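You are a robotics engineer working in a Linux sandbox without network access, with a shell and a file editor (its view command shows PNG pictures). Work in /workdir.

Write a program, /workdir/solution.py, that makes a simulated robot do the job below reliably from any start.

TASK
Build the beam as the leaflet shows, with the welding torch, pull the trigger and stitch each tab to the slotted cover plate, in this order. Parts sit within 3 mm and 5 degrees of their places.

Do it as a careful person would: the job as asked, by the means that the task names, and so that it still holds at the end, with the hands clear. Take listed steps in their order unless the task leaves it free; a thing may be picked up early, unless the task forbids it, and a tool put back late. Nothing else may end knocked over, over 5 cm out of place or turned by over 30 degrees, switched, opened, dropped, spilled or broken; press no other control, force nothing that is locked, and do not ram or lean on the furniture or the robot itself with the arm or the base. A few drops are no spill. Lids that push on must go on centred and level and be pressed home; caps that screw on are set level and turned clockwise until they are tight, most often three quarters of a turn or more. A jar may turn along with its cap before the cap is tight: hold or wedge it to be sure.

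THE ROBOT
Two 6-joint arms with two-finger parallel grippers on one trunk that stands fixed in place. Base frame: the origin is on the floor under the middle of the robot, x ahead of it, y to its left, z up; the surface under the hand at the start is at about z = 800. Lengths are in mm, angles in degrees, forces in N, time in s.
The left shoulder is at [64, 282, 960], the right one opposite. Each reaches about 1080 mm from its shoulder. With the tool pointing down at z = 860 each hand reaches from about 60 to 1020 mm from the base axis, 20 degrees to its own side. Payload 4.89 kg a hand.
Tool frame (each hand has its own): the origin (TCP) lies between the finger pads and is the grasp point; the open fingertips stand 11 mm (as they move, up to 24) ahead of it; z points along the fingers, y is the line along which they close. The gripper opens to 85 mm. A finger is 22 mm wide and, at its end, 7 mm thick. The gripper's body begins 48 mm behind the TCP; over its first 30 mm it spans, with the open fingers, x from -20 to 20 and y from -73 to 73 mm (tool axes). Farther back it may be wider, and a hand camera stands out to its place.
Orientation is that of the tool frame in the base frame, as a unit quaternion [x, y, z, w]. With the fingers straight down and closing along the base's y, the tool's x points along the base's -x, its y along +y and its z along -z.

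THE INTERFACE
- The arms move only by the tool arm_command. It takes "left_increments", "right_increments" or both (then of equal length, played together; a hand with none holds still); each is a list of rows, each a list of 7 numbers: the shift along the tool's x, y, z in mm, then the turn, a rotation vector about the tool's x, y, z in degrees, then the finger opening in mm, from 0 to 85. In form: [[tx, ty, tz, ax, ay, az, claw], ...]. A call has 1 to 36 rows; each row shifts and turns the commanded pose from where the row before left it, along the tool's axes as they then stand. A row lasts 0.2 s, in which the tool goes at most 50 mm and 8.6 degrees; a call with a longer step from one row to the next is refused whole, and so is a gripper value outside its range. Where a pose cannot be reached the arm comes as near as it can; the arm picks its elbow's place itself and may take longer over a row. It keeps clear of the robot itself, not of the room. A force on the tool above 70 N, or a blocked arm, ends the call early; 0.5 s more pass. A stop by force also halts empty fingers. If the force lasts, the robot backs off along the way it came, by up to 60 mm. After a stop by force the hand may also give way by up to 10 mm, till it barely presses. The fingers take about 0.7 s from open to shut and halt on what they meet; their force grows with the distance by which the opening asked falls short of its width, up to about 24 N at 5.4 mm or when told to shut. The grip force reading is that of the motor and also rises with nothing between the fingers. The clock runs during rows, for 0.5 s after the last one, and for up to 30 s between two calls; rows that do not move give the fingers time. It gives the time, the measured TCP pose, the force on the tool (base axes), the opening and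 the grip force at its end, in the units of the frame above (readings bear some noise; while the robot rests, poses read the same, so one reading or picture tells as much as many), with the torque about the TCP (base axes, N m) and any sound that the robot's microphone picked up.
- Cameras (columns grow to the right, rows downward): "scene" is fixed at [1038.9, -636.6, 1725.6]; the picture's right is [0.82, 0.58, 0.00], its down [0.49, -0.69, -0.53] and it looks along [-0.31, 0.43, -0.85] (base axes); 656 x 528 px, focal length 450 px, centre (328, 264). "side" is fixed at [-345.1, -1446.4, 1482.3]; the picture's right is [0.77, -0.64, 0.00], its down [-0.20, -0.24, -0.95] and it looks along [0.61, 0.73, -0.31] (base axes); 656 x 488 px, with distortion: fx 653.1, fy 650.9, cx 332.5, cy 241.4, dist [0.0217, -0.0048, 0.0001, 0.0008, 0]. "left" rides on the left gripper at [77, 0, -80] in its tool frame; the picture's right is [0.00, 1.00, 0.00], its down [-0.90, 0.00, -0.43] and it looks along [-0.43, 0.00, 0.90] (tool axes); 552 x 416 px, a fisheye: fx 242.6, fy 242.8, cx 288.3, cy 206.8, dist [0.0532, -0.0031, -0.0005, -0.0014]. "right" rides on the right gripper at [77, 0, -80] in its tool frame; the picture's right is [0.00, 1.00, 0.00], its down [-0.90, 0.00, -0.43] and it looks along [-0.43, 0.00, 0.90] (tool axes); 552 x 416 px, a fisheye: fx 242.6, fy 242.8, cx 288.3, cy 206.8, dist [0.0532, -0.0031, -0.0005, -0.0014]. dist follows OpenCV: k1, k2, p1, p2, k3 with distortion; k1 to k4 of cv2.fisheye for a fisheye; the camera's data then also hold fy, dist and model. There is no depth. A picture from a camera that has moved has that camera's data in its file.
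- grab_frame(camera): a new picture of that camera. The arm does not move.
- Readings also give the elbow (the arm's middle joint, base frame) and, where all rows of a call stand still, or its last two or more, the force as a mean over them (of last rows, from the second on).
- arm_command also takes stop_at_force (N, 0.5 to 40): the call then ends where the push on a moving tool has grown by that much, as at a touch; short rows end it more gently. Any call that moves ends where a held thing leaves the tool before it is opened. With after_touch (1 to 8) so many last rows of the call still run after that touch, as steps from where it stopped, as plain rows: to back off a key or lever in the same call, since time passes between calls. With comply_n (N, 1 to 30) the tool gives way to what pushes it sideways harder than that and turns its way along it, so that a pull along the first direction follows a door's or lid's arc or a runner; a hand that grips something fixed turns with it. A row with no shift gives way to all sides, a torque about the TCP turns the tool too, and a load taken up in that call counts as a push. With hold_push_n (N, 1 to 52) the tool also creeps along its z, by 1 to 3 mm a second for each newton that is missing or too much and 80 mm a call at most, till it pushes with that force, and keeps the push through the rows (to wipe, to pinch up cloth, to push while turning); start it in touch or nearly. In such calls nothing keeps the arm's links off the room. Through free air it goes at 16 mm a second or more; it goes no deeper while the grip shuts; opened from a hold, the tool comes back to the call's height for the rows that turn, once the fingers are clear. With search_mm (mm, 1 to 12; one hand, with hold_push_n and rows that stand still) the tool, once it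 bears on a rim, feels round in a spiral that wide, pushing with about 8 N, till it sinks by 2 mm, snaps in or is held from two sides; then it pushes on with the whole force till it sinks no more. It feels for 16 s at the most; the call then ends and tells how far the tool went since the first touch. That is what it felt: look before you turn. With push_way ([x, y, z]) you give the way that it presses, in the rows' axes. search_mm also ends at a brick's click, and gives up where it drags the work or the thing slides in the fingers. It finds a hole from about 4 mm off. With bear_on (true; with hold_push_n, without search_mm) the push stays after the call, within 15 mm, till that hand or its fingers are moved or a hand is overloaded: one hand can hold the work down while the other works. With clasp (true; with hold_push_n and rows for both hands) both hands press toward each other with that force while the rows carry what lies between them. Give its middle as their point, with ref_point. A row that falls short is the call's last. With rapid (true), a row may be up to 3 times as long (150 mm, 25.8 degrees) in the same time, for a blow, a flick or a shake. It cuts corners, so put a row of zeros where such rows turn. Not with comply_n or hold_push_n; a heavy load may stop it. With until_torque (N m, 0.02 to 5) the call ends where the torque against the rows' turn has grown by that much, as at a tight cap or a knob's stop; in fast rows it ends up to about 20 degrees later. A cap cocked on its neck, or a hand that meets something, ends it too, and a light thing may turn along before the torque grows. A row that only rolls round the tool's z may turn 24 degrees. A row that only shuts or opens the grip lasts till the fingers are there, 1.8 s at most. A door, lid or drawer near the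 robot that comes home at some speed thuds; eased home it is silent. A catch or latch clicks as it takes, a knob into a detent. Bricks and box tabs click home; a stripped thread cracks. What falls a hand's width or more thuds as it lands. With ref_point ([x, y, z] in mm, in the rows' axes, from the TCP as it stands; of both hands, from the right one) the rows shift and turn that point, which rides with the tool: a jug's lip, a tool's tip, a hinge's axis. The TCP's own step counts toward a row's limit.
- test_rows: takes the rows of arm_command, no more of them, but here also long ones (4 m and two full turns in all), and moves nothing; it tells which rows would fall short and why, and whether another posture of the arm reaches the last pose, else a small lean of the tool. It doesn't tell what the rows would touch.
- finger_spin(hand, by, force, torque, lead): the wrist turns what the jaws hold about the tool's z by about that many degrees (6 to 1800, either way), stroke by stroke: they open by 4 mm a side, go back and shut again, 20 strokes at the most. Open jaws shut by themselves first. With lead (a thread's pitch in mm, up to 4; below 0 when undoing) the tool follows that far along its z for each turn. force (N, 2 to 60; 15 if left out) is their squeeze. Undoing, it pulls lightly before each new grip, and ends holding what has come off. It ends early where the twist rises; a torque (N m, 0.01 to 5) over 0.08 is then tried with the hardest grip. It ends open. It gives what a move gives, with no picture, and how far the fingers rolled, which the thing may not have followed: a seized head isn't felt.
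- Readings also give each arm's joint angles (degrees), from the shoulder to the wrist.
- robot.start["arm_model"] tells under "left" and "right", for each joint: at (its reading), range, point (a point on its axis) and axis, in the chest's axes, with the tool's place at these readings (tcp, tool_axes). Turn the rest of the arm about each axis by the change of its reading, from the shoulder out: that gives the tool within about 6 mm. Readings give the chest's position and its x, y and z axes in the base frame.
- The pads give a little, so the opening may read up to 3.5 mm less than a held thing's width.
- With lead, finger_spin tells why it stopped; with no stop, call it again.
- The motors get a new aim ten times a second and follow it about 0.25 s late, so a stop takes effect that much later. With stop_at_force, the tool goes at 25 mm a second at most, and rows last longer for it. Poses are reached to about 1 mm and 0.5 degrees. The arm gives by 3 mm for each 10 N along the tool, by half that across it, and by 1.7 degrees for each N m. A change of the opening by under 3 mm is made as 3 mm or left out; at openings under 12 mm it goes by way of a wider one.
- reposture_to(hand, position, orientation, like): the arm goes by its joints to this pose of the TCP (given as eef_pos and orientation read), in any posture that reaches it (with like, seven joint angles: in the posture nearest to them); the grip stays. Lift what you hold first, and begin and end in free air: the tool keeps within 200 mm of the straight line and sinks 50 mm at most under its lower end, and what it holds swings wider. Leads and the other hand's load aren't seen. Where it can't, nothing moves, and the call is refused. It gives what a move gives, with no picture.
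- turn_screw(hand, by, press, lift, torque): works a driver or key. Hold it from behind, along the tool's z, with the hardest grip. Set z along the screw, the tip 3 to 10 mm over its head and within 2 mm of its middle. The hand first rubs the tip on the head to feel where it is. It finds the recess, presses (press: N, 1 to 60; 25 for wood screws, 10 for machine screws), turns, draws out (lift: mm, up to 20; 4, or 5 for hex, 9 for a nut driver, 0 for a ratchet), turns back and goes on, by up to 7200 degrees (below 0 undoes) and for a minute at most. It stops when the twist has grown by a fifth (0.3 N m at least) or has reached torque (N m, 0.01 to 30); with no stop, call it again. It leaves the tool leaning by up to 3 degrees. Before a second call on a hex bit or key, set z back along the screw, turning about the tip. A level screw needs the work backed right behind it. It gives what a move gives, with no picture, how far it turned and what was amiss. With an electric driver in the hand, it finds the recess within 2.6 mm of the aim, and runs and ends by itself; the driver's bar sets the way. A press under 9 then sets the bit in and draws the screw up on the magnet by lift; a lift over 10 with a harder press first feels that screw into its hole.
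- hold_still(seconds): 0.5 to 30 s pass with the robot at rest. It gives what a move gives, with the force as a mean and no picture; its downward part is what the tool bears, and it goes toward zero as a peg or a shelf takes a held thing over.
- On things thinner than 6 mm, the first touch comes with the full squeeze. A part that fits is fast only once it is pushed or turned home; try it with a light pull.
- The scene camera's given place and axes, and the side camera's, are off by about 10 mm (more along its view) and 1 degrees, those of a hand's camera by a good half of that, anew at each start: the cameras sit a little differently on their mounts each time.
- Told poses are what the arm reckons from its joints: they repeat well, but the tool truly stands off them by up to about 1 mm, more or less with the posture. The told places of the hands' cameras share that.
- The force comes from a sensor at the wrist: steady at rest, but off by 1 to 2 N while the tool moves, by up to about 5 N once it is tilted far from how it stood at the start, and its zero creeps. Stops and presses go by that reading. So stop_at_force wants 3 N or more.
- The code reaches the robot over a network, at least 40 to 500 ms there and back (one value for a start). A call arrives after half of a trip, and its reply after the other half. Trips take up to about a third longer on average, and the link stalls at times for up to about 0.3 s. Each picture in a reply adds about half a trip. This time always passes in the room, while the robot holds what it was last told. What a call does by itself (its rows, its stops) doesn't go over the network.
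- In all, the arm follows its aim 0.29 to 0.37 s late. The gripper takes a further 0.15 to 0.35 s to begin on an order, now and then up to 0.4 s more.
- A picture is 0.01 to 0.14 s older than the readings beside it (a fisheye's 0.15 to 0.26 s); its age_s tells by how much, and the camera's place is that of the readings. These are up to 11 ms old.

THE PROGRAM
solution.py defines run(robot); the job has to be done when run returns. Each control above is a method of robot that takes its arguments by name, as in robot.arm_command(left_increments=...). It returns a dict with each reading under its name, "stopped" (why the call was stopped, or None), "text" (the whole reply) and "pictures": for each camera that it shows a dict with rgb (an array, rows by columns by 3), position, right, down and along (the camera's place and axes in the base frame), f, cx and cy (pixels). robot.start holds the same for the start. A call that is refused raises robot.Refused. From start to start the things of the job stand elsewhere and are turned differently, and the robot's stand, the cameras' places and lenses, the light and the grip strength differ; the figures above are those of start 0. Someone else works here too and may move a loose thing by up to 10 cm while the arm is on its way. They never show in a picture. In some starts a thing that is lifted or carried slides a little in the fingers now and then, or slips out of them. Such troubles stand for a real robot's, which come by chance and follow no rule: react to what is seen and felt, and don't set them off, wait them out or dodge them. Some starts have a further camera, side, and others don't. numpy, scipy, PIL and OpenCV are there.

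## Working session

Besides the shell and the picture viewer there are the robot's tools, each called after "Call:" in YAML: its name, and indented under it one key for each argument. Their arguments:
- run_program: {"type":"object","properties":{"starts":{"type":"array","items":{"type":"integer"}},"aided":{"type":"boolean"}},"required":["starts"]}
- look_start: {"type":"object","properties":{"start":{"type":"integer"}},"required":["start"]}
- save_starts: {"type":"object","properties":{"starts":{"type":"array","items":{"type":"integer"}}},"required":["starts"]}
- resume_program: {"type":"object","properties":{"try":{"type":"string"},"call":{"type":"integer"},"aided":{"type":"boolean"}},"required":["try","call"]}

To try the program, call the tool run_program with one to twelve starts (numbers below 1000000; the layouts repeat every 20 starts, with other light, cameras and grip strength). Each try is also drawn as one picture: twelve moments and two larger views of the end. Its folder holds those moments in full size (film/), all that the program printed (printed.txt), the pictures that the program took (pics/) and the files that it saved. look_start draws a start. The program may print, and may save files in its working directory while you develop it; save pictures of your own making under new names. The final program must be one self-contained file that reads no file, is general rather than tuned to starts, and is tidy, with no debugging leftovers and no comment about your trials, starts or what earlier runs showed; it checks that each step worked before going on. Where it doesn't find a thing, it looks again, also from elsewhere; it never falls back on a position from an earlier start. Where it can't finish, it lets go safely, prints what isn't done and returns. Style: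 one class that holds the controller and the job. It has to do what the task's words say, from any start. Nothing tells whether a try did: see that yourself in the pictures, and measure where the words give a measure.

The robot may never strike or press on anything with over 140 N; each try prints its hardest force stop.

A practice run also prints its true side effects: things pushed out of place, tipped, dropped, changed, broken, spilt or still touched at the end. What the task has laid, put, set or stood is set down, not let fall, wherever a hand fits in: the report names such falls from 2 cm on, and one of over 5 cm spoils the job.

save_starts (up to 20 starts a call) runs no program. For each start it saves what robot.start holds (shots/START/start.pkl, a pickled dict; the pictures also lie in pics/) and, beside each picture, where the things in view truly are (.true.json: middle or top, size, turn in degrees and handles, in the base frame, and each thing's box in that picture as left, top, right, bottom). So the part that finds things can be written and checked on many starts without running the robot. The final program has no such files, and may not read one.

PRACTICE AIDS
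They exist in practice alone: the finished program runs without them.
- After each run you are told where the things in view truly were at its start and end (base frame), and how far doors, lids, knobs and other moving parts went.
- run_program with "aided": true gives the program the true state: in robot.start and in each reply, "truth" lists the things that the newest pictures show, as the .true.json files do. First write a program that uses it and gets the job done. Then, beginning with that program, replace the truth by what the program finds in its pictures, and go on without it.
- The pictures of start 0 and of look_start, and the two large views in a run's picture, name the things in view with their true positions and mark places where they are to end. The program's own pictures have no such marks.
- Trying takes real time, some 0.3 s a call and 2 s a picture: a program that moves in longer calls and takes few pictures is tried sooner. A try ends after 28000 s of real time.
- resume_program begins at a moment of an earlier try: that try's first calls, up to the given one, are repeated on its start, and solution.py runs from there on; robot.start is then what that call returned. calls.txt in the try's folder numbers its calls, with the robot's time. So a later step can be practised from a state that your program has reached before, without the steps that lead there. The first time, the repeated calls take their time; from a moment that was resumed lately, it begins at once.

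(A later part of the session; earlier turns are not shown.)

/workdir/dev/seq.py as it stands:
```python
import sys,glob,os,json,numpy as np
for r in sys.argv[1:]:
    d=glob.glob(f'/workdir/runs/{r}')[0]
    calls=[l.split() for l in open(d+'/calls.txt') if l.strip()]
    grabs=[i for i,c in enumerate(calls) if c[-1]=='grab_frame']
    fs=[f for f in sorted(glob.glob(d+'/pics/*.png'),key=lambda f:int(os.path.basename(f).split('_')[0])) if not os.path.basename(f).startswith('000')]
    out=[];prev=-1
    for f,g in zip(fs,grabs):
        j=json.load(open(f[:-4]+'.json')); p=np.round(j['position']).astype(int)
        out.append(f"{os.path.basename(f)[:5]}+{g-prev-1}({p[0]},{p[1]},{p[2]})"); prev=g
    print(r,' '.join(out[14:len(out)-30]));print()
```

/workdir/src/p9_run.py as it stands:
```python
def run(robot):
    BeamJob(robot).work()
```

Call:
run_program:
  starts: [148,149,150,151,152,153,154,155,156,157,158,159]

```text
start 148: the program ran to its end; ended at 612 s after 313 calls; force stops 0; side effects: none; picture: runs/111_start148/film.png
truly, at the start (base frame, mm): long notched rail middle [615.0, 247.0, 829.0], turned 0.0 degrees; long notched rail middle [615.0, 207.0, 829.0], turned 0.0 degrees; short cross rib middle [534.0, 137.0, 831.0], turned -90.0 degrees; short cross rib middle [588.0, 137.0, 831.0], turned -90.0 degrees; short cross rib middle [642.0, 137.0, 831.0], turned -90.0 degrees; short cross rib middle [696.0, 137.0, 831.0], turned -90.0 degrees; slotted cover plate middle [615.0, 41.0, 827.0], turned 0.0 degrees; welding torch middle [745.0, -291.0, 814.0], turned -144.0 degrees; trigger mode dial middle [730.0, 445.0, 1068.0], turned to 0.0 degrees (shut 0.0, open 70.0); welding magnet middle [555.0, 326.0,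 808.0], turned 10.0 degrees; beam jig middle [585.0, -135.0, 813.0], turned -90.0 degrees; magnetic earth clamp middle [545.0, 465.0, 831.0], turned -90.0 degrees; gas test button middle [733.0, 512.0, 985.0], slid to -0.0 (shut 0.0, open 4.0); steel test coupon middle [550.0, -335.0, 803.0], turned -86.0 degrees; gas nozzle middle [720.0, -117.0, 813.0], turned -144.0 degrees; steel test coupon middle [645.0, -361.0, 803.0], turned -85.0 degrees
truly, at the end (base frame, mm): long notched rail middle [565.0, -135.0, 832.0], turned -90.0 degrees; long notched rail middle [605.0, -135.0, 832.0], turned -90.0 degrees; short cross rib middle [585.0, -210.0, 834.0], turned 0.0 degrees; short cross rib middle [585.0, -161.0, 834.0], turned 0.0 degrees; short cross rib middle [586.0, -110.0, 834.0], turned 0.0 degrees; short cross rib middle [586.0, -60.0, 834.0], turned 0.0 degrees; slotted cover plate middle [585.0, -135.0, 854.0], turned -90.0 degrees; welding torch middle [742.0, -291.0, 814.0], turned -144.0 degrees; magnetic earth clamp middle [545.0, 465.0, 831.0], turned -90.0 degrees; welding magnet middle [555.0, 326.0, 808.0], turned 10.0 degrees; steel test coupon middle [550.0, -335.0, 803.0], turned -86.0 degrees; wire brush middle [545.0, -600.0, 820.0], turned 93.0 degrees; trigger mode dial middle [730.0, 445.0, 1068.0], turned to 0.0 degrees (shut 0.0, open 70.0); steel test coupon middle [645.0, -361.0, 803.0], turned -85.0 degrees; gas test button middle [733.0, 512.0, 985.0], slid to -0.0 (shut 0.0, open 4.0); current dial middle [730.0, 565.0, 1068.0], turned to 100.0 degrees (shut 0.0, open 200.0)
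truly, parts that move: trigger mode dial turns from 0 (shut) to 70 (open) degrees: 0 at the start, 0 to 0 on the way, 0 at the end; gas test button slides from 0 (shut) to 4 (open) mm: -0 at the start, -0 to -0 on the way, -0 at the end; torch trigger slides from 0 (shut) to 4 (open) mm: -0 at the start, -0 to 4.1 on the way, -0 at the end; current dial turns from 0 (shut) to 200 (open) degrees: 100 at the start, 100 to 100 on the way, 100 at the end
The beam is built, each tab is stitched and the torch is back in its place.

start 149: the program ran to its end; ended at 560 s after 313 calls; force stops 0; side effects: none; picture: runs/111_start149/film.png
truly, at the start (base frame, mm): long notched rail middle [665.0, 297.0, 829.0], turned 0.0 degrees; long notched rail middle [665.0, 257.0, 829.0], turned 0.0 degrees; short cross rib middle [584.0, 187.0, 831.0], turned -90.0 degrees; short cross rib middle [638.0, 187.0, 831.0], turned -90.0 degrees; short cross rib middle [692.0, 187.0, 831.0], turned -90.0 degrees; short cross rib middle [746.0, 187.0, 831.0], turned -90.0 degrees; slotted cover plate middle [665.0, 91.0, 827.0], turned 0.0 degrees; welding torch middle [795.0, -241.0, 814.0], turned -144.0 degrees; steel test coupon middle [600.0, -285.0, 803.0], turned -86.0 degrees; welding magnet middle [605.0, 376.0, 808.0], turned 10.0 degrees; beam parts board middle [665.0, 185.0, 812.0], turned -90.0 degrees; steel test coupon middle [720.0, -313.0, 803.0], turned -110.0 degrees; beam jig middle [635.0, -85.0, 813.0], turned -90.0 degrees; torch trigger middle [811.0, -318.0, 815.0], slid to -0.0 (shut 0.0, open 4.0); trigger mode dial middle [780.0, 495.0, 1068.0], turned to 0.0 degrees (shut 0.0, open 70.0); gas nozzle middle [770.0, -67.0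, 813.0], turned -144.0 degrees
truly, at the end (base frame, mm): long notched rail middle [615.0, -86.0, 832.0], turned -90.0 degrees; long notched rail middle [655.0, -86.0, 832.0], turned -90.0 degrees; short cross rib middle [635.0, -161.0, 834.0], turned 0.0 degrees; short cross rib middle [635.0, -111.0, 835.0], turned 0.0 degrees; short cross rib middle [636.0, -61.0, 835.0], turned -1.0 degrees; short cross rib middle [635.0, -11.0, 835.0], turned 0.0 degrees; slotted cover plate middle [635.0, -86.0, 855.0], turned -90.0 degrees; welding torch middle [792.0, -242.0, 814.0], turned -143.0 degrees; welding magnet middle [605.0, 376.0, 808.0], turned 10.0 degrees; magnetic earth clamp middle [595.0, 515.0, 831.0], turned -90.0 degrees; wire brush middle [595.0, -550.0, 820.0], turned 93.0 degrees; steel test coupon middle [600.0, -285.0, 803.0], turned -86.0 degrees; pliers middle [682.0, -512.0, 808.0], turned -82.0 degrees; trigger mode dial middle [780.0, 495.0, 1068.0], turned to 0.0 degrees (shut 0.0, open 70.0); steel test coupon middle [720.0, -313.0, 803.0], turned -110.0 degrees; gas test button middle [783.0, 562.0, 985.0], slid to -0.0 (shut 0.0, open 4.0)
truly, parts that move: torch trigger slides from 0 (shut) to 4 (open) mm: -0 at the start, -0 to 4.1 on the way, -0 at the end; trigger mode dial turns from 0 (shut) to 70 (open) degrees: 0 at the start, 0 to 0 on the way, 0 at the end; gas test button slides from 0 (shut) to 4 (open) mm: -0 at the start, -0 to -0 on the way, -0 at the end
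The beam is built, each tab is stitched and the torch is back in its place.

start 150: the program ran to its end; ended at 724 s after 327 calls; force stops 0; side effects: none; picture: runs/111_start150/film.png
truly, at the start (base frame, mm): long notched rail middle [615.0, 297.0, 829.0], turned 0.0 degrees; long notched rail middle [615.0, 257.0, 829.0], turned 0.0 degrees; short cross rib middle [534.0, 187.0, 831.0], turned -90.0 degrees; short cross rib middle [588.0, 187.0, 831.0], turned -90.0 degrees; short cross rib middle [642.0, 187.0, 831.0], turned -90.0 degrees; short cross rib middle [696.0, 187.0, 831.0], turned -90.0 degrees; slotted cover plate middle [615.0, 91.0, 827.0], turned 0.0 degrees; welding torch middle [745.0, -241.0, 814.0], turned -144.0 degrees; beam parts board middle [615.0, 185.0, 812.0], turned -90.0 degrees; welding magnet middle [555.0, 376.0, 808.0], turned 10.0 degrees; steel test coupon middle [550.0, -285.0, 803.0], turned -86.0 degrees; beam jig middle [585.0, -85.0, 813.0], turned -90.0 degrees; trigger mode dial middle [730.0, 495.0, 1068.0], turned to 0.0 degrees (shut 0.0, open 70.0); steel test coupon middle [704.0, -303.0, 803.0], turned -96.0 degrees; gas nozzle middle [720.0, -67.0, 813.0], turned -144.0 degrees; torch trigger middle [761.0, -318.0, 815.0], slid to -0.0 (shut 0.0, open 4.0)
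truly, at the end (base frame, mm): long notched rail middle [565.0, -85.0, 832.0], turned -90.0 degrees; long notched rail middle [605.0, -85.0, 832.0], turned -90.0 degrees; short cross rib middle [585.0, -160.0, 834.0], turned 0.0 degrees; short cross rib middle [585.0, -110.0, 834.0], turned 0.0 degrees; short cross rib middle [585.0, -60.0, 834.0], turned 0.0 degrees; short cross rib middle [585.0, -10.0, 834.0], turned 0.0 degrees; slotted cover plate middle [584.0, -85.0, 854.0], turned -90.0 degrees; welding torch middle [743.0, -241.0, 814.0], turned -144.0 degrees; welding magnet middle [555.0, 376.0, 808.0], turned 10.0 degrees; magnetic earth clamp middle [545.0, 515.0, 831.0], turned -90.0 degrees; wire brush middle [545.0, -550.0, 820.0], turned 93.0 degrees; steel test coupon middle [550.0, -285.0, 803.0], turned -86.0 degrees; trigger mode dial middle [730.0, 495.0, 1068.0], turned to 0.0 degrees (shut 0.0, open 70.0); pliers middle [632.0, -512.0, 808.0], turned -82.0 degrees; gas test button middle [733.0, 562.0, 985.0], slid to -0.0 (shut 0.0, open 4.0); current dial middle [730.0, 615.0, 1068.0], turned to 100.0 degrees (shut 0.0, open 200.0)
truly, parts that move: trigger mode dial turns from 0 (shut) to 70 (open) degrees: 0 at the start, 0 to 0 on the way, 0 at the end; torch trigger slides from 0 (shut) to 4 (open) mm: -0 at the start, -0 to 4 on the way, -0 at the end; gas test button slides from 0 (shut) to 4 (open) mm: -0 at the start, -0 to -0 on the way, -0 at the end; current dial turns from 0 (shut) to 200 (open) degrees: 100 at the start, 100 to 100 on the way, 100 at the end
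The beam is built, each tab is stitched and the torch is back in its place.

start 151: the program ran to its end; ended at 675 s after 356 calls; force stops 0; side effects: none; picture: runs/111_start151/film.png
truly, at the start (base frame, mm): long notched rail middle [665.0, 297.0, 829.0], turned 0.0 degrees; long notched rail middle [665.0, 257.0, 829.0], turned 0.0 degrees; short cross rib middle [584.0, 187.0, 831.0], turned -90.0 degrees; short cross rib middle [638.0, 187.0, 831.0], turned -90.0 degrees; short cross rib middle [692.0, 187.0, 831.0], turned -90.0 degrees; short cross rib middle [746.0, 187.0, 831.0], turned -90.0 degrees; slotted cover plate middle [665.0, 91.0, 827.0], turned 0.0 degrees; welding torch middle [795.0, -241.0, 814.0], turned -144.0 degrees; beam jig middle [635.0, -85.0, 813.0], turned -90.0 degrees; steel test coupon middle [600.0, -285.0, 803.0], turned -86.0 degrees; welding magnet middle [605.0, 376.0, 808.0], turned 10.0 degrees; beam parts board middle [665.0, 185.0, 812.0], turned -90.0 degrees; gas test button middle [783.0, 562.0, 985.0], slid to -0.0 (shut 0.0, open 4.0); current dial middle [780.0, 615.0, 1068.0], turned to 100.0 degrees (shut 0.0, open 200.0); gas nozzle middle [770.0, -67.0, 813.0], turned -144.0 degrees; magnetic earth clamp middle [595.0, 515.0, 831.0], turned -90.0 degrees
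truly, at the end (base frame, mm): long notched rail middle [615.0, -85.0, 832.0], turned -90.0 degrees; long notched rail middle [655.0, -85.0, 832.0], turned -90.0 degrees; short cross rib middle [635.0, -160.0, 834.0], turned 0.0 degrees; short cross rib middle [635.0, -110.0, 834.0], turned 0.0 degrees; short cross rib middle [636.0, -60.0, 834.0], turned 0.0 degrees; short cross rib middle [635.0, -10.0, 834.0], turned 0.0 degrees; slotted cover plate middle [635.0, -85.0, 854.0], turned -90.0 degrees; welding torch middle [793.0, -241.0, 814.0], turned -144.0 degrees; welding magnet middle [605.0, 376.0, 808.0], turned 10.0 degrees; magnetic earth clamp middle [595.0, 515.0, 831.0], turned -90.0 degrees; wire brush middle [595.0, -550.0, 820.0], turned 93.0 degrees; steel test coupon middle [600.0, -285.0, 803.0], turned -86.0 degrees; pliers middle [682.0, -512.0, 808.0], turned -82.0 degrees; beam parts board middle [665.0, 185.0, 812.0], turned -90.0 degrees; current dial middle [780.0, 615.0, 1068.0], turned to 100.0 degrees (shut 0.0, open 200.0); steel test coupon middle [747.0, -308.0, 803.0], turned -112.0 degrees
truly, parts that move: gas test button slides from 0 (shut) to 4 (open) mm: -0 at the start, -0 to -0 on the way, -0 at the end; current dial turns from 0 (shut) to 200 (open) degrees: 100 at the start, 100 to 100 on the way, 100 at the end; torch trigger slides from 0 (shut) to 4 (open) mm: -0 at the start, -0 to 4 on the way, -0 at the end; trigger mode dial turns from 0 (shut) to 70 (open) degrees: 0 at the start, 0 to 0 on the way, 0 at the end; welder power switch turns from 0 (shut) to 90 (open) degrees: 90 at the start, 90 to 90 on the way, 90 at the end
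The beam is built, each tab is stitched and the torch is back in its place.

start 152: the program ran to its end; ended at 637 s after 314 calls; force stops 0; side effects: none; picture: runs/111_start152/film.png
truly, at the start (base frame, mm): long notched rail middle [715.0, 397.0, 829.0], turned 0.0 degrees; long notched rail middle [715.0, 357.0, 829.0], turned 0.0 degrees; short cross rib middle [634.0, 287.0, 831.0], turned -90.0 degrees; short cross rib middle [688.0, 287.0, 831.0], turned -90.0 degrees; short cross rib middle [742.0, 287.0, 831.0], turned -90.0 degrees; short cross rib middle [796.0, 287.0, 831.0], turned -90.0 degrees; slotted cover plate middle [715.0, 191.0, 827.0], turned 0.0 degrees; welding torch middle [845.0, -141.0, 814.0], turned -144.0 degrees; beam jig middle [685.0, 15.0, 813.0], turned -90.0 degrees; welding magnet middle [655.0, 476.0, 808.0], turned 10.0 degrees; steel test coupon middle [650.0, -185.0, 803.0], turned -86.0 degrees; magnetic earth clamp middle [645.0, 615.0, 831.0], turned -90.0 degrees; trigger mode dial middle [830.0, 595.0, 1068.0], turned to 0.0 degrees (shut 0.0, open 70.0); beam parts board middle [715.0, 285.0, 812.0], turned -90.0 degrees; gas nozzle middle [820.0, 33.0, 813.0], turned -144.0 degrees; steel test coupon middle [810.0, -208.0, 803.0], turned -114.0 degrees
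truly, at the end (base frame, mm): long notched rail middle [665.0, 15.0, 832.0], turned -90.0 degrees; long notched rail middle [705.0, 15.0, 832.0], turned -90.0 degrees; short cross rib middle [685.0, -60.0, 834.0], turned 0.0 degrees; short cross rib middle [685.0, -10.0, 834.0], turned 0.0 degrees; short cross rib middle [685.0, 40.0, 834.0], turned 0.0 degrees; short cross rib middle [686.0, 90.0, 834.0], turned 0.0 degrees; slotted cover plate middle [685.0, 14.0, 854.0], turned -90.0 degrees; welding torch middle [843.0, -140.0, 814.0], turned -143.0 degrees; wire brush middle [645.0, -450.0, 820.0], turned 93.0 degrees; welding magnet middle [655.0, 476.0, 808.0], turned 10.0 degrees; magnetic earth clamp middle [645.0, 615.0, 831.0], turned -90.0 degrees; pliers middle [732.0, -412.0, 808.0], turned -82.0 degrees; steel test coupon middle [650.0, -185.0, 803.0], turned -86.0 degrees; beam parts board middle [715.0, 285.0, 812.0], turned -90.0 degrees; spare gas nozzle middle [645.0, -650.0, 819.0], turned -90.0 degrees
truly, parts that move: trigger mode dial turns from 0 (shut) to 70 (open) degrees: 0 at the start, 0 to 0 on the way, 0 at the end; torch trigger slides from 0 (shut) to 4 (open) mm: -0 at the start, -0 to 4.1 on the way, -0 at the end; gas test button slides from 0 (shut) to 4 (open) mm: -0 at the start, -0 to -0 on the way, -0 at the end
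The beam is built, each tab is stitched and the torch is back in its place.

start 153: the program ran to its end; ended at 583 s after 314 calls; force stops 0; side effects: none; picture: runs/111_start153/film.png
truly, at the start (base frame, mm): long notched rail middle [612.0, 294.0, 829.0], turned -1.0 degrees; long notched rail middle [611.0, 254.0, 829.0], turned -1.0 degrees; short cross rib middle [529.0, 186.0, 831.0], turned -91.0 degrees; short cross rib middle [583.0, 185.0, 831.0], turned -91.0 degrees; short cross rib middle [637.0, 184.0, 831.0], turned -91.0 degrees; short cross rib middle [691.0, 182.0, 831.0], turned -91.0 degrees; slotted cover plate middle [608.0, 88.0, 827.0], turned -1.0 degrees; welding torch middle [745.0, -241.0, 814.0], turned -144.0 degrees; beam jig middle [585.0, -85.0, 813.0], turned -90.0 degrees; steel test coupon middle [550.0, -285.0, 803.0], turned -86.0 degrees; trigger mode dial middle [730.0, 495.0, 1068.0], turned to 0.0 degrees (shut 0.0, open 70.0); welding magnet middle [555.0, 376.0, 808.0], turned 10.0 degrees; beam parts board middle [610.0, 182.0, 812.0], turned -91.0 degrees; steel test coupon middle [653.0, -313.0, 803.0], turned -88.0 degrees; gas nozzle middle [720.0, -67.0, 813.0], turned -144.0 degrees; torch trigger middle [761.0, -318.0, 815.0], slid to -0.0 (shut 0.0, open 4.0)
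truly, at the end (base frame, mm): long notched rail middle [565.0, -85.0, 832.0], turned -90.0 degrees; long notched rail middle [605.0, -85.0, 832.0], turned -90.0 degrees; short cross rib middle [586.0, -160.0, 834.0], turned 0.0 degrees; short cross rib middle [586.0, -111.0, 835.0], turned 0.0 degrees; short cross rib middle [586.0, -60.0, 835.0], turned 0.0 degrees; short cross rib middle [585.0, -10.0, 835.0], turned 0.0 degrees; slotted cover plate middle [585.0, -85.0, 855.0], turned -90.0 degrees; welding torch middle [743.0, -241.0, 814.0], turned -144.0 degrees; welding magnet middle [555.0, 376.0, 808.0], turned 10.0 degrees; magnetic earth clamp middle [545.0, 515.0, 831.0], turned -90.0 degrees; wire brush middle [545.0, -550.0, 820.0], turned 93.0 degrees; steel test coupon middle [550.0, -285.0, 803.0], turned -86.0 degrees; trigger mode dial middle [730.0, 495.0, 1068.0], turned to 0.0 degrees (shut 0.0, open 70.0); pliers middle [632.0, -512.0, 808.0], turned -82.0 degrees; steel test coupon middle [653.0, -313.0, 803.0], turned -88.0 degrees; beam parts board middle [610.0, 182.0, 812.0], turned -91.0 degrees
truly, parts that move: trigger mode dial turns from 0 (shut) to 70 (open) degrees: 0 at the start, 0 to 0 on the way, 0 at the end; torch trigger slides from 0 (shut) to 4 (open) mm: -0 at the start, -0 to 4 on the way, -0 at the end; gas test button slides from 0 (shut) to 4 (open) mm: -0 at the start, -0 to -0 on the way, -0 at the end
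The beam is built, each tab is stitched and the torch is back in its place.

start 154: the program ran to its end; ended at 703 s after 346 calls; force stops 0; side effects: none; picture: runs/111_start154/film.png
truly, at the start (base frame, mm): long notched rail middle [665.0, 247.0, 829.0], turned 0.0 degrees; long notched rail middle [665.0, 207.0, 829.0], turned 0.0 degrees; short cross rib middle [584.0, 137.0, 831.0], turned -90.0 degrees; short cross rib middle [638.0, 137.0, 831.0], turned -90.0 degrees; short cross rib middle [692.0, 137.0, 831.0], turned -90.0 degrees; short cross rib middle [746.0, 137.0, 831.0], turned -90.0 degrees; slotted cover plate middle [665.0, 41.0, 827.0], turned 0.0 degrees; welding torch middle [795.0, -291.0, 814.0], turned -144.0 degrees; trigger mode dial middle [780.0, 445.0, 1068.0], turned to 0.0 degrees (shut 0.0, open 70.0); steel test coupon middle [686.0, -356.0, 803.0], turned -82.0 degrees; torch trigger middle [811.0, -368.0, 815.0], slid to -0.0 (shut 0.0, open 4.0); beam parts board middle [665.0, 135.0, 812.0], turned -90.0 degrees; welding magnet middle [605.0, 326.0, 808.0], turned 10.0 degrees; steel test coupon middle [600.0, -335.0, 803.0], turned -86.0 degrees; gas test button middle [783.0, 512.0, 985.0], slid to -0.0 (shut 0.0, open 4.0); leaflet middle [910.0, 110.0, 933.0], turned -90.0 degrees
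truly, at the end (base frame, mm): long notched rail middle [615.0, -135.0, 832.0], turned -90.0 degrees; long notched rail middle [655.0, -135.0, 832.0], turned -90.0 degrees; short cross rib middle [634.0, -210.0, 835.0], turned 0.0 degrees; short cross rib middle [635.0, -160.0, 834.0], turned 0.0 degrees; short cross rib middle [635.0, -110.0, 835.0], turned 0.0 degrees; short cross rib middle [635.0, -60.0, 835.0], turned 0.0 degrees; slotted cover plate middle [635.0, -135.0, 855.0], turned -90.0 degrees; welding torch middle [792.0, -291.0, 814.0], turned -143.0 degrees; magnetic earth clamp middle [595.0, 465.0, 831.0], turned -90.0 degrees; welding magnet middle [605.0, 326.0, 808.0], turned 10.0 degrees; steel test coupon middle [600.0, -335.0, 803.0], turned -86.0 degrees; wire brush middle [595.0, -600.0, 820.0], turned 93.0 degrees; trigger mode dial middle [780.0, 445.0, 1068.0], turned to 0.0 degrees (shut 0.0, open 70.0); steel test coupon middle [686.0, -356.0, 803.0], turned -82.0 degrees; pliers middle [678.0, -563.0, 808.0], turned -91.0 degrees; gas test button middle [783.0, 512.0, 985.0], slid to -0.0 (shut 0.0, open 4.0)
truly, parts that move: trigger mode dial turns from 0 (shut) to 70 (open) degrees: 0 at the start, 0 to 0 on the way, 0 at the end; torch trigger slides from 0 (shut) to 4 (open) mm: -0 at the start, -0 to 4 on the way, -0 at the end; gas test button slides from 0 (shut) to 4 (open) mm: -0 at the start, -0 to -0 on the way, -0 at the end
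The beam is built, each tab is stitched and the torch is back in its place.

start 155: the program ran to its end; ended at 617 s after 329 calls; force stops 0; side effects: none; picture: runs/111_start155/film.png
truly, at the start (base frame, mm): long notched rail middle [765.0, 247.0, 829.0], turned 0.0 degrees; long notched rail middle [765.0, 207.0, 829.0], turned 0.0 degrees; short cross rib middle [684.0, 137.0, 831.0], turned -90.0 degrees; short cross rib middle [738.0, 137.0, 831.0], turned -90.0 degrees; short cross rib middle [792.0, 137.0, 831.0], turned -90.0 degrees; short cross rib middle [846.0, 137.0, 831.0], turned -90.0 degrees; slotted cover plate middle [765.0, 41.0, 827.0], turned 0.0 degrees; welding torch middle [895.0, -291.0, 814.0], turned -144.0 degrees; welding magnet middle [705.0, 326.0, 808.0], turned 10.0 degrees; beam jig middle [735.0, -135.0, 813.0], turned -90.0 degrees; steel test coupon middle [700.0, -335.0, 803.0], turned -86.0 degrees; beam parts board middle [765.0, 135.0, 812.0], turned -90.0 degrees; magnetic earth clamp middle [695.0, 465.0, 831.0], turned -90.0 degrees; gas nozzle middle [870.0, -117.0, 813.0], turned -144.0 degrees; trigger mode dial middle [880.0, 445.0, 1068.0], turned to 0.0 degrees (shut 0.0, open 70.0); steel test coupon middle [850.0, -356.0, 803.0], turned -109.0 degrees
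truly, at the end (base frame, mm): long notched rail middle [715.0, -136.0, 832.0], turned -90.0 degrees; long notched rail middle [755.0, -136.0, 832.0], turned -90.0 degrees; short cross rib middle [735.0, -211.0, 834.0], turned 0.0 degrees; short cross rib middle [735.0, -161.0, 834.0], turned 0.0 degrees; short cross rib middle [736.0, -111.0, 834.0], turned 0.0 degrees; short cross rib middle [735.0, -61.0, 834.0], turned 0.0 degrees; slotted cover plate middle [735.0, -135.0, 854.0], turned -90.0 degrees; welding torch middle [893.0, -290.0, 814.0], turned -143.0 degrees; magnetic earth clamp middle [695.0, 465.0, 831.0], turned -90.0 degrees; welding magnet middle [705.0, 326.0, 808.0], turned 10.0 degrees; steel test coupon middle [700.0, -335.0, 803.0], turned -86.0 degrees; wire brush middle [695.0, -600.0, 820.0], turned 93.0 degrees
truly, parts that move: trigger mode dial turns from 0 (shut) to 70 (open) degrees: 0 at the start, 0 to 0 on the way, 0 at the end; torch trigger slides from 0 (shut) to 4 (open) mm: -0 at the start, -0 to 4.1 on the way, -0 at the end; welder power switch turns from 0 (shut) to 90 (open) degrees: 90 at the start, 90 to 90 on the way, 90 at the end; current dial turns from 0 (shut) to 200 (open) degrees: 100 at the start, 100 to 100 on the way, 100 at the end
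The beam is built, each tab is stitched and the torch is back in its place.

start 156: the program ran to its end; ended at 579 s after 313 calls; force stops 0; side effects: none; picture: runs/111_start156/film.png
truly, at the start (base frame, mm): long notched rail middle [665.0, 347.0, 829.0], turned 0.0 degrees; long notched rail middle [665.0, 307.0, 829.0], turned 0.0 degrees; short cross rib middle [584.0, 237.0, 831.0], turned -90.0 degrees; short cross rib middle [638.0, 237.0, 831.0], turned -90.0 degrees; short cross rib middle [692.0, 237.0, 831.0], turned -90.0 degrees; short cross rib middle [746.0, 237.0, 831.0], turned -90.0 degrees; slotted cover plate middle [665.0, 141.0, 827.0], turned 0.0 degrees; welding torch middle [795.0, -191.0, 814.0], turned -144.0 degrees; trigger mode dial middle [780.0, 545.0, 1068.0], turned to 0.0 degrees (shut 0.0, open 70.0); gas test button middle [783.0, 612.0, 985.0], slid to -0.0 (shut 0.0, open 4.0); welding magnet middle [605.0, 426.0, 808.0], turned 10.0 degrees; beam jig middle [635.0, -35.0, 813.0], turned -90.0 degrees; current dial middle [780.0, 665.0, 1068.0], turned to 100.0 degrees (shut 0.0, open 200.0); magnetic earth clamp middle [595.0, 565.0, 831.0], turned -90.0 degrees; steel test coupon middle [600.0, -235.0, 803.0], turned -86.0 degrees; welder power switch middle [780.0, 680.0, 985.0], turned to 90.0 degrees (shut 0.0, open 90.0)
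truly, at the end (base frame, mm): long notched rail middle [615.0, -35.0, 832.0], turned -90.0 degrees; long notched rail middle [655.0, -35.0, 832.0], turned -90.0 degrees; short cross rib middle [636.0, -110.0, 834.0], turned 0.0 degrees; short cross rib middle [636.0, -61.0, 834.0], turned 0.0 degrees; short cross rib middle [636.0, -10.0, 834.0], turned 0.0 degrees; short cross rib middle [636.0, 40.0, 834.0], turned 0.0 degrees; slotted cover plate middle [635.0, -35.0, 854.0], turned -90.0 degrees; welding torch middle [794.0, -190.0, 814.0], turned -144.0 degrees; wire brush middle [595.0, -500.0, 820.0], turned 93.0 degrees; welding magnet middle [605.0, 426.0, 808.0], turned 10.0 degrees; magnetic earth clamp middle [595.0, 565.0, 831.0], turned -90.0 degrees; steel test coupon middle [600.0, -235.0, 803.0], turned -86.0 degrees; pliers middle [682.0, -462.0, 808.0], turned -82.0 degrees; beam parts board middle [665.0, 235.0, 812.0], turned -90.0 degrees; spare gas nozzle middle [595.0, -700.0, 819.0], turned -90.0 degrees; steel test coupon middle [724.0, -254.0, 803.0], turned -100.0 degrees
truly, parts that move: trigger mode dial turns from 0 (shut) to 70 (open) degrees: 0 at the start, 0 to 0 on the way, 0 at the end; gas test button slides from 0 (shut) to 4 (open) mm: -0 at the start, -0 to -0 on the way, -0 at the end; current dial turns from 0 (shut) to 200 (open) degrees: 100 at the start, 100 to 100 on the way, 100 at the end; welder power switch turns from 0 (shut) to 90 (open) degrees: 90 at the start, 90 to 90 on the way, 90 at the end; torch trigger slides from 0 (shut) to 4 (open) mm: -0 at the start, -0 to 4 on the way, -0 at the end
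The beam is built, each tab is stitched and the torch is back in its place.

start 157: the program ran to its end; ended at 667 s after 314 calls; force stops 0; side effects: none; picture: runs/111_start157/film.png
truly, at the start (base frame, mm): long notched rail middle [615.0, 347.0, 829.0], turned 0.0 degrees; long notched rail middle [615.0, 307.0, 829.0], turned 0.0 degrees; short cross rib middle [534.0, 237.0, 831.0], turned -90.0 degrees; short cross rib middle [588.0, 237.0, 831.0], turned -90.0 degrees; short cross rib middle [642.0, 237.0, 831.0], turned -90.0 degrees; short cross rib middle [696.0, 237.0, 831.0], turned -90.0 degrees; slotted cover plate middle [615.0, 141.0, 827.0], turned 0.0 degrees; welding torch middle [745.0, -191.0, 814.0], turned -144.0 degrees; gas test button middle [732.0, 612.0, 985.0], slid to -0.0 (shut 0.0, open 4.0); current dial middle [730.0, 665.0, 1068.0], turned to 100.0 degrees (shut 0.0, open 200.0); welding magnet middle [555.0, 426.0, 808.0], turned 10.0 degrees; magnetic earth clamp middle [545.0, 565.0, 831.0], turned -90.0 degrees; welder power switch middle [730.0, 680.0, 985.0], turned to 90.0 degrees (shut 0.0, open 90.0); beam jig middle [585.0, -35.0, 813.0], turned -90.0 degrees; earth plug middle [708.0, 670.0, 875.0], turned -90.0 degrees; beam parts board middle [615.0, 235.0, 812.0], turned -90.0 degrees
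truly, at the end (base frame, mm): long notched rail middle [565.0, -35.0, 832.0], turned -90.0 degrees; long notched rail middle [605.0, -35.0, 832.0], turned -90.0 degrees; short cross rib middle [585.0, -110.0, 834.0], turned 0.0 degrees; short cross rib middle [585.0, -60.0, 834.0], turned 0.0 degrees; short cross rib middle [585.0, -11.0, 834.0], turned 0.0 degrees; short cross rib middle [585.0, 39.0, 834.0], turned 0.0 degrees; slotted cover plate middle [585.0, -36.0, 854.0], turned -90.0 degrees; welding torch middle [744.0, -191.0, 814.0], turned -144.0 degrees; wire brush middle [545.0, -500.0, 820.0], turned 93.0 degrees; welding magnet middle [555.0, 426.0, 808.0], turned 10.0 degrees; magnetic earth clamp middle [545.0, 565.0, 831.0], turned -90.0 degrees; steel test coupon middle [550.0, -235.0, 803.0], turned -86.0 degrees; pliers middle [633.0, -462.0, 808.0], turned -82.0 degrees; beam parts board middle [615.0, 235.0, 812.0], turned -90.0 degrees; steel test coupon middle [646.0, -255.0, 803.0], turned -71.0 degrees; gas test button middle [732.0, 612.0, 985.0], slid to -0.0 (shut 0.0, open 4.0)
truly, parts that move: gas test button slides from 0 (shut) to 4 (open) mm: -0 at the start, -0 to -0 on the way, -0 at the end; current dial turns from 0 (shut) to 200 (open) degrees: 100 at the start, 100 to 100 on the way, 100 at the end; welder power switch turns from 0 (shut) to 90 (open) degrees: 90 at the start, 90 to 90 on the way, 90 at the end; torch trigger slides from 0 (shut) to 4 (open) mm: -0 at the start, -0 to 4.1 on the way, -0 at the end; trigger mode dial turns from 0 (shut) to 70 (open) degrees: 0 at the start, 0 to 0 on the way, 0 at the end
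The beam is built, each tab is stitched and the torch is back in its place.

start 158: the program ran to its end; ended at 768 s after 356 calls; force stops 0; side effects: none; picture: runs/111_start158/film.png
truly, at the start (base frame, mm): long notched rail middle [615.0, 247.0, 829.0], turned 0.0 degrees; long notched rail middle [615.0, 207.0, 829.0], turned 0.0 degrees; short cross rib middle [534.0, 137.0, 831.0], turned -90.0 degrees; short cross rib middle [588.0, 137.0, 831.0], turned -90.0 degrees; short cross rib middle [642.0, 137.0, 831.0], turned -90.0 degrees; short cross rib middle [696.0, 137.0, 831.0], turned -90.0 degrees; slotted cover plate middle [615.0, 41.0, 827.0], turned 0.0 degrees; welding torch middle [745.0, -291.0, 814.0], turned -144.0 degrees; trigger mode dial middle [730.0, 445.0, 1068.0], turned to 0.0 degrees (shut 0.0, open 70.0); welding magnet middle [555.0, 326.0, 808.0], turned 10.0 degrees; beam parts board middle [615.0, 135.0, 812.0], turned -90.0 degrees; beam jig middle [585.0, -135.0, 813.0], turned -90.0 degrees; steel test coupon middle [550.0, -335.0, 803.0], turned -86.0 degrees; magnetic earth clamp middle [545.0, 465.0, 831.0], turned -90.0 degrees; gas nozzle middle [720.0, -117.0, 813.0], turned -144.0 degrees; steel test coupon middle [652.0, -342.0, 803.0], turned -89.0 degrees
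truly, at the end (base frame, mm): long notched rail middle [566.0, -136.0, 832.0], turned -90.0 degrees; long notched rail middle [606.0, -136.0, 832.0], turned -90.0 degrees; short cross rib middle [585.0, -212.0, 834.0], turned -1.0 degrees; short cross rib middle [586.0, -161.0, 834.0], turned 0.0 degrees; short cross rib middle [586.0, -111.0, 834.0], turned 0.0 degrees; short cross rib middle [586.0, -62.0, 834.0], turned 0.0 degrees; slotted cover plate middle [586.0, -136.0, 854.0], turned -90.0 degrees; welding torch middle [744.0, -290.0, 814.0], turned -144.0 degrees; magnetic earth clamp middle [545.0, 465.0, 831.0], turned -90.0 degrees; welding magnet middle [555.0, 326.0, 808.0], turned 10.0 degrees; steel test coupon middle [550.0, -335.0, 803.0], turned -86.0 degrees; wire brush middle [545.0, -600.0, 820.0], turned 93.0 degrees; trigger mode dial middle [730.0, 445.0, 1068.0], turned to 0.0 degrees (shut 0.0, open 70.0); steel test coupon middle [652.0, -342.0, 803.0], turned -89.0 degrees; current dial middle [730.0, 565.0, 1068.0], turned to 100.0 degrees (shut 0.0, open 200.0); pliers middle [632.0, -562.0, 808.0], turned -82.0 degrees
truly, parts that move: trigger mode dial turns from 0 (shut) to 70 (open) degrees: 0 at the start, 0 to 0 on the way, 0 at the end; current dial turns from 0 (shut) to 200 (open) degrees: 100 at the start, 100 to 100 on the way, 100 at the end; torch trigger slides from 0 (shut) to 4 (open) mm: -0 at the start, -0 to 4.1 on the way, -0 at the end; gas test button slides from 0 (shut) to 4 (open) mm: -0 at the start, -0 to -0 on the way, -0 at the end; welder power switch turns from 0 (shut) to 90 (open) degrees: 90 at the start, 90 to 90 on the way, 90 at the end
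The beam is built, each tab is stitched and the torch is back in its place.

start 159: the program ran to its end; ended at 598 s after 317 calls; force stops 0; side effects: none; picture: runs/111_start159/film.png
truly, at the start (base frame, mm): long notched rail middle [615.0, 297.0, 829.0], turned 0.0 degrees; long notched rail middle [615.0, 257.0, 829.0], turned 0.0 degrees; short cross rib middle [534.0, 187.0, 831.0], turned -90.0 degrees; short cross rib middle [588.0, 187.0, 831.0], turned -90.0 degrees; short cross rib middle [642.0, 187.0, 831.0], turned -90.0 degrees; short cross rib middle [696.0, 187.0, 831.0], turned -90.0 degrees; slotted cover plate middle [615.0, 91.0, 827.0], turned 0.0 degrees; welding torch middle [745.0, -241.0, 814.0], turned -144.0 degrees; trigger mode dial middle [730.0, 495.0, 1068.0], turned to 0.0 degrees (shut 0.0, open 70.0); beam jig middle [585.0, -85.0, 813.0], turned -90.0 degrees; gas test button middle [733.0, 562.0, 985.0], slid to -0.0 (shut 0.0, open 4.0); welding magnet middle [555.0, 376.0, 808.0], turned 10.0 degrees; current dial middle [730.0, 615.0, 1068.0], turned to 100.0 degrees (shut 0.0, open 200.0); gas nozzle middle [720.0, -67.0, 813.0], turned -144.0 degrees; steel test coupon middle [550.0, -285.0, 803.0], turned -86.0 degrees; magnetic earth clamp middle [545.0, 515.0, 831.0], turned -90.0 degrees
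truly, at the end (base frame, mm): long notched rail middle [565.0, -85.0, 832.0], turned -90.0 degrees; long notched rail middle [605.0, -85.0, 832.0], turned -90.0 degrees; short cross rib middle [585.0, -160.0, 834.0], turned 0.0 degrees; short cross rib middle [585.0, -110.0, 834.0], turned 0.0 degrees; short cross rib middle [586.0, -60.0, 834.0], turned 0.0 degrees; short cross rib middle [586.0, -10.0, 834.0], turned 0.0 degrees; slotted cover plate middle [585.0, -85.0, 854.0], turned -90.0 degrees; welding torch middle [743.0, -241.0, 814.0], turned -144.0 degrees; welding magnet middle [555.0, 376.0, 808.0], turned 10.0 degrees; magnetic earth clamp middle [545.0, 515.0, 831.0], turned -90.0 degrees; wire brush middle [545.0, -550.0, 820.0], turned 93.0 degrees; steel test coupon middle [550.0, -285.0, 803.0], turned -86.0 degrees; pliers middle [632.0, -512.0, 808.0], turned -82.0 degrees; beam parts board middle [615.0, 185.0, 812.0], turned -90.0 degrees; steel test coupon middle [696.0, -307.0, 803.0], turned -82.0 degrees; torch trigger middle [760.0, -318.0, 815.0], slid to -0.0 (shut 0.0, open 4.0)
truly, parts that move: trigger mode dial turns from 0 (shut) to 70 (open) degrees: 0 at the start, 0 to 0 on the way, 0 at the end; gas test button slides from 0 (shut) to 4 (open) mm: -0 at the start, -0 to -0 on the way, -0 at the end; current dial turns from 0 (shut) to 200 (open) degrees: 100 at the start, 100 to 100 on the way, 100 at the end; torch trigger slides from 0 (shut) to 4 (open) mm: -0 at the start, -0 to 4 on the way, -0 at the end
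The beam is built, each tab is stitched and the torch is back in its place.
```

```bash
cd /workdir && python dev/fin.py 111 | cut -c1-20 | tr '\n' ' '; echo; for d in runs/111_*; do echo $d $(ls $d/pics/*.png | wc -l) $(grep -c arm_command $d/calls.txt); done; cmp solution.py final_111.py && cmp solution.py runs/111_start159/solution.py && echo same
```

```text
111_start148 4 The b 111_start149 4 The b 111_start150 4 The b 111_start151 4 The b 111_start152 4 The b 111_start153 4 The b 111_start154 4 The b 111_start155 4 The b 111_start156 4 The b 111_start157 4 The b 111_start158 4 The b 111_start159 4 The b 
runs/111_start148 79 234
runs/111_start149 79 234
runs/111_start150 79 246
runs/111_start151 88 267
runs/111_start152 79 234
runs/111_start153 79 234
runs/111_start154 79 264
runs/111_start155 79 246
runs/111_start156 79 234
runs/111_start157 79 234
runs/111_start158 79 276
runs/111_start159 81 236
same
```

View /workdir/pics/a.png

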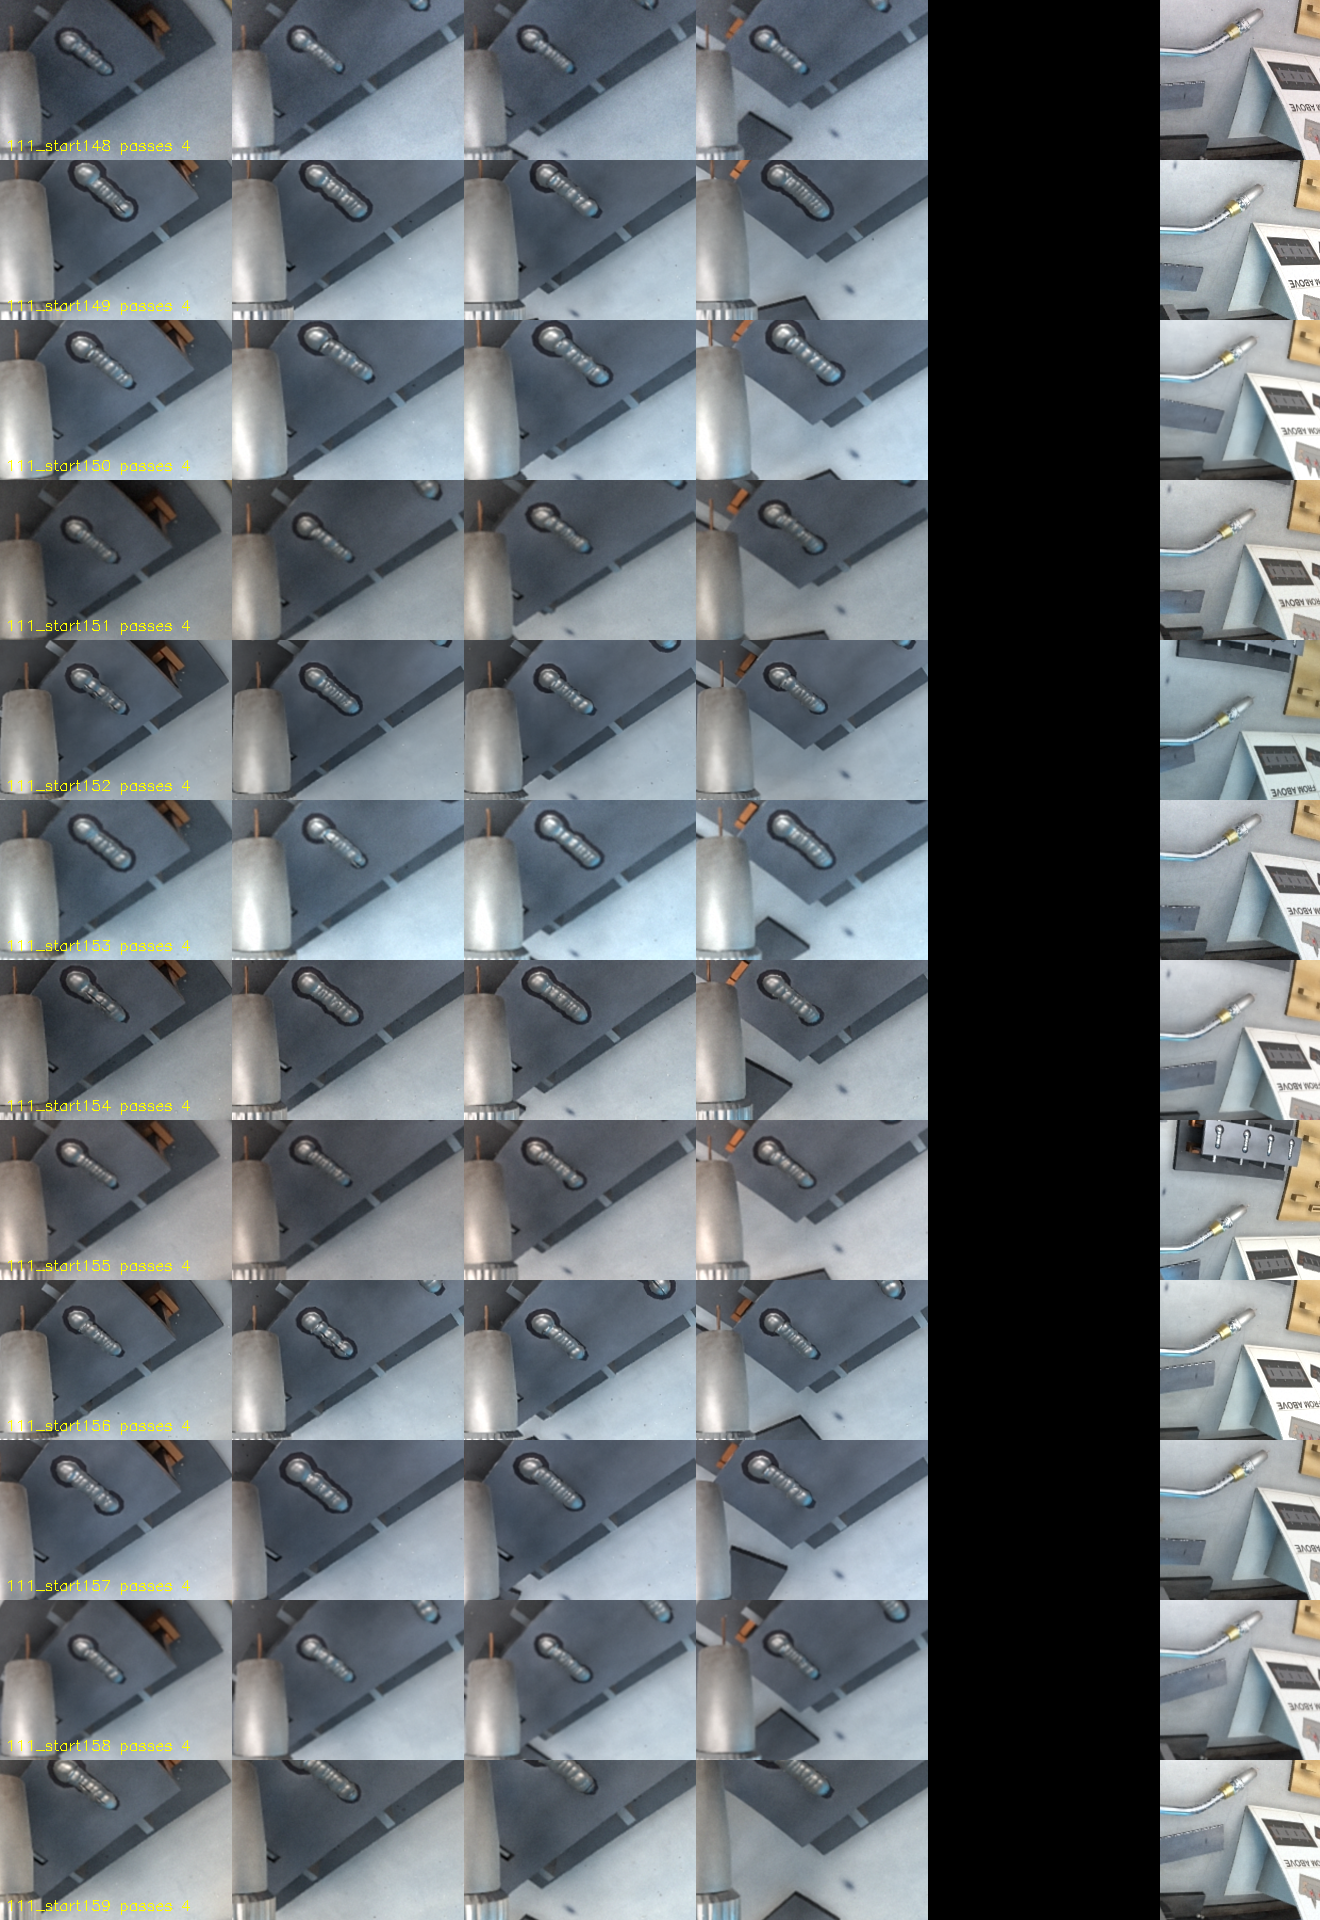

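```bash
cd /workdir && sed -i 's/out\[14:len(out)-30\]/out[14:]/' dev/seq.py && python dev/seq.py 111_start151 111_start159 | cut -c1-2400; python - <<'E'
import subprocess,re
def steps(r):
    t=subprocess.run(['python','dev/seq.py',r],capture_output=True,text=True).stdout
    return re.findall(r'(\d+_\w)\+(\d+)(\(.*?\))',t)
b=steps('111_start148')
for s in (150,154,155,158):
    a=steps(f'111_start{s}'); print(s,[(i,x[1],y[1],x[2]) for i,(x,y) in enumerate(zip(a,b)) if int(x[1])-int(y[1])>2])
E
```

```text
111_start151 043_l+1(588,222,1001) 057_l+10(653,-8,1001) 059_l+1(654,-9,957) 085_l+20(618,-9,1002) 087_l+1(588,262,1002) 101_l+10(614,-10,1001) 103_l+1(614,-10,958) 113_l+8(579,-10,1002) 116_l+1(547,262,1003) 128_l+10(558,-159,1002) 131_l+1(559,-159,984) 141_l+8(558,-194,1001) 143_l+1(601,262,1002) 156_l+10(558,-110,1001) 158_l+1(559,-109,985) 168_l+8(558,-144,1001) 171_l+1(655,262,1003) 183_l+10(557,-60,1001) 185_l+1(557,-60,984) 195_l+8(558,-95,1002) 197_l+1(709,263,1002) 212_l+12(649,170,1023) 214_l+1(682,262,1024) 216_l+1(778,278,1023) 219_l+1(796,249,997) 221_l+1(724,265,997) 223_l+1(670,215,997) 225_l+1(679,141,997) 237_l+10(558,-10,1001) 239_l+1(557,-10,984) 249_l+8(558,-44,1001) 251_l+1(588,57,1001) 264_l+11(634,-8,1001) 266_l+1(635,-9,957) 276_l+8(598,-9,1001) 280_r+3(663,-349,1180) 283_r+1(831,-338,1008) 294_r+10(762,-196,1022) 298_l+2(692,66,1111) 300_l+1(657,6,1086) 305_l+4(653,0,1037) 306_r+0(770,-208,987) 309_l+2(653,0,1037) 310_r+0(736,-139,953) 319_l+7(644,4,1039) 321_l+1(636,14,1032) 323_l+1(634,28,1015) 325_l+1(637,41,989) 326_l+0(637,41,989) 329_l+1(603,31,962) 331_l+1(627,34,954) 335_l+3(602,31,962) 337_l+1(604,-19,961) 339_l+1(628,-16,954) 341_l+1(628,-20,952) 346_l+3(603,-21,960) 348_l+1(606,-77,956) 350_l+1(631,-74,947) 353_l+2(627,-70,947) 357_l+3(602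,-74,954) 360_l+1(604,-125,954) 362_l+1(628,-122,946) 366_l+3(603,-123,955) 374_l+6(653,0,1036) 375_r+0(746,-138,970) 378_l+2(653,0,1036) 379_r+0(747,-213,980) 389_l+9(693,79,1103) 390_r+0(745,-197,1028) 401_r+9(723,-361,1180)

111_start159 043_l+1(536,221,1005) 057_l+10(604,-8,1004) 059_l+1(603,-8,962) 070_l+8(569,-8,1004) 073_l+1(536,261,1004) 087_l+10(564,-10,1005) 089_l+1(564,-10,963) 100_l+8(528,-8,1004) 102_l+1(497,264,1004) 115_l+10(506,-161,1004) 117_l+1(507,-162,988) 128_l+8(506,-196,1003) 130_l+1(552,264,1004) 143_l+10(505,-110,1004) 145_l+1(507,-110,986) 155_l+8(507,-146,1003) 158_l+1(606,263,1004) 170_l+10(507,-60,1004) 172_l+1(506,-61,987) 182_l+8(508,-95,1004) 185_l+1(659,264,1004) 197_l+10(507,-11,1004) 199_l+1(506,-12,988) 209_l+8(508,-46,1004) 211_l+1(536,55,1004) 224_l+11(585,-8,1004) 226_l+1(584,-8,959) 236_l+8(548,-8,1004) 240_r+3(661,-350,1179) 243_r+1(783,-336,1009) 255_r+10(712,-215,1023) 259_l+2(644,46,1119) 261_l+1(609,-14,1094) 267_l+4(602,-22,1041) 268_r+0(718,-225,983) 271_l+2(602,-22,1041) 272_r+0(690,-156,954) 281_l+7(592,-12,1042) 283_l+1(584,5,1034) 285_l+1(582,24,1017) 287_l+1(585,44,991) 288_l+0(585,44,991) 290_l+1(551,33,963) 292_l+1(576,35,955) 297_l+3(552,32,963) 299_l+1(552,-17,963) 301_l+1(576,-15,956) 303_l+1(578,-23,949) 308_l+3(555,-25,957) 310_l+1(554,-75,956) 312_l+1(579,-73,948) 314_l+1(580,-78,944) 318_l+3(556,-80,952) 321_l+1(555,-129,952) 323_l+1(581,-128,944) 327_l+3(555,-129,952) 335_l+6(602,-21,1040) 336_r+0(697,-157,965) 339_l+2(602,-21,1040) 340_r+0(700,-242,994) 351_l+9(645,56,1123) 352_r+0(698,-224,1047) 361_r+8(703,-363,1179)

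150 [(3, '14', '8', '(571,-10,1004)'), (7, '14', '8', '(532,-9,1006)')]
154 [(3, '20', '8', '(619,-60,1004)'), (11, '26', '8', '(556,-245,1005)')]
155 [(7, '14', '8', '(679,-58,1004)'), (8, '4', '1', '(646,214,1005)'), (16, '4', '1', '(754,212,1003)'), (24, '4', '1', '(687,7,1003)')]
158 [(3, '14', '8', '(569,-60,1003)'), (7, '45', '8', '(531,-59,1004)')]
```

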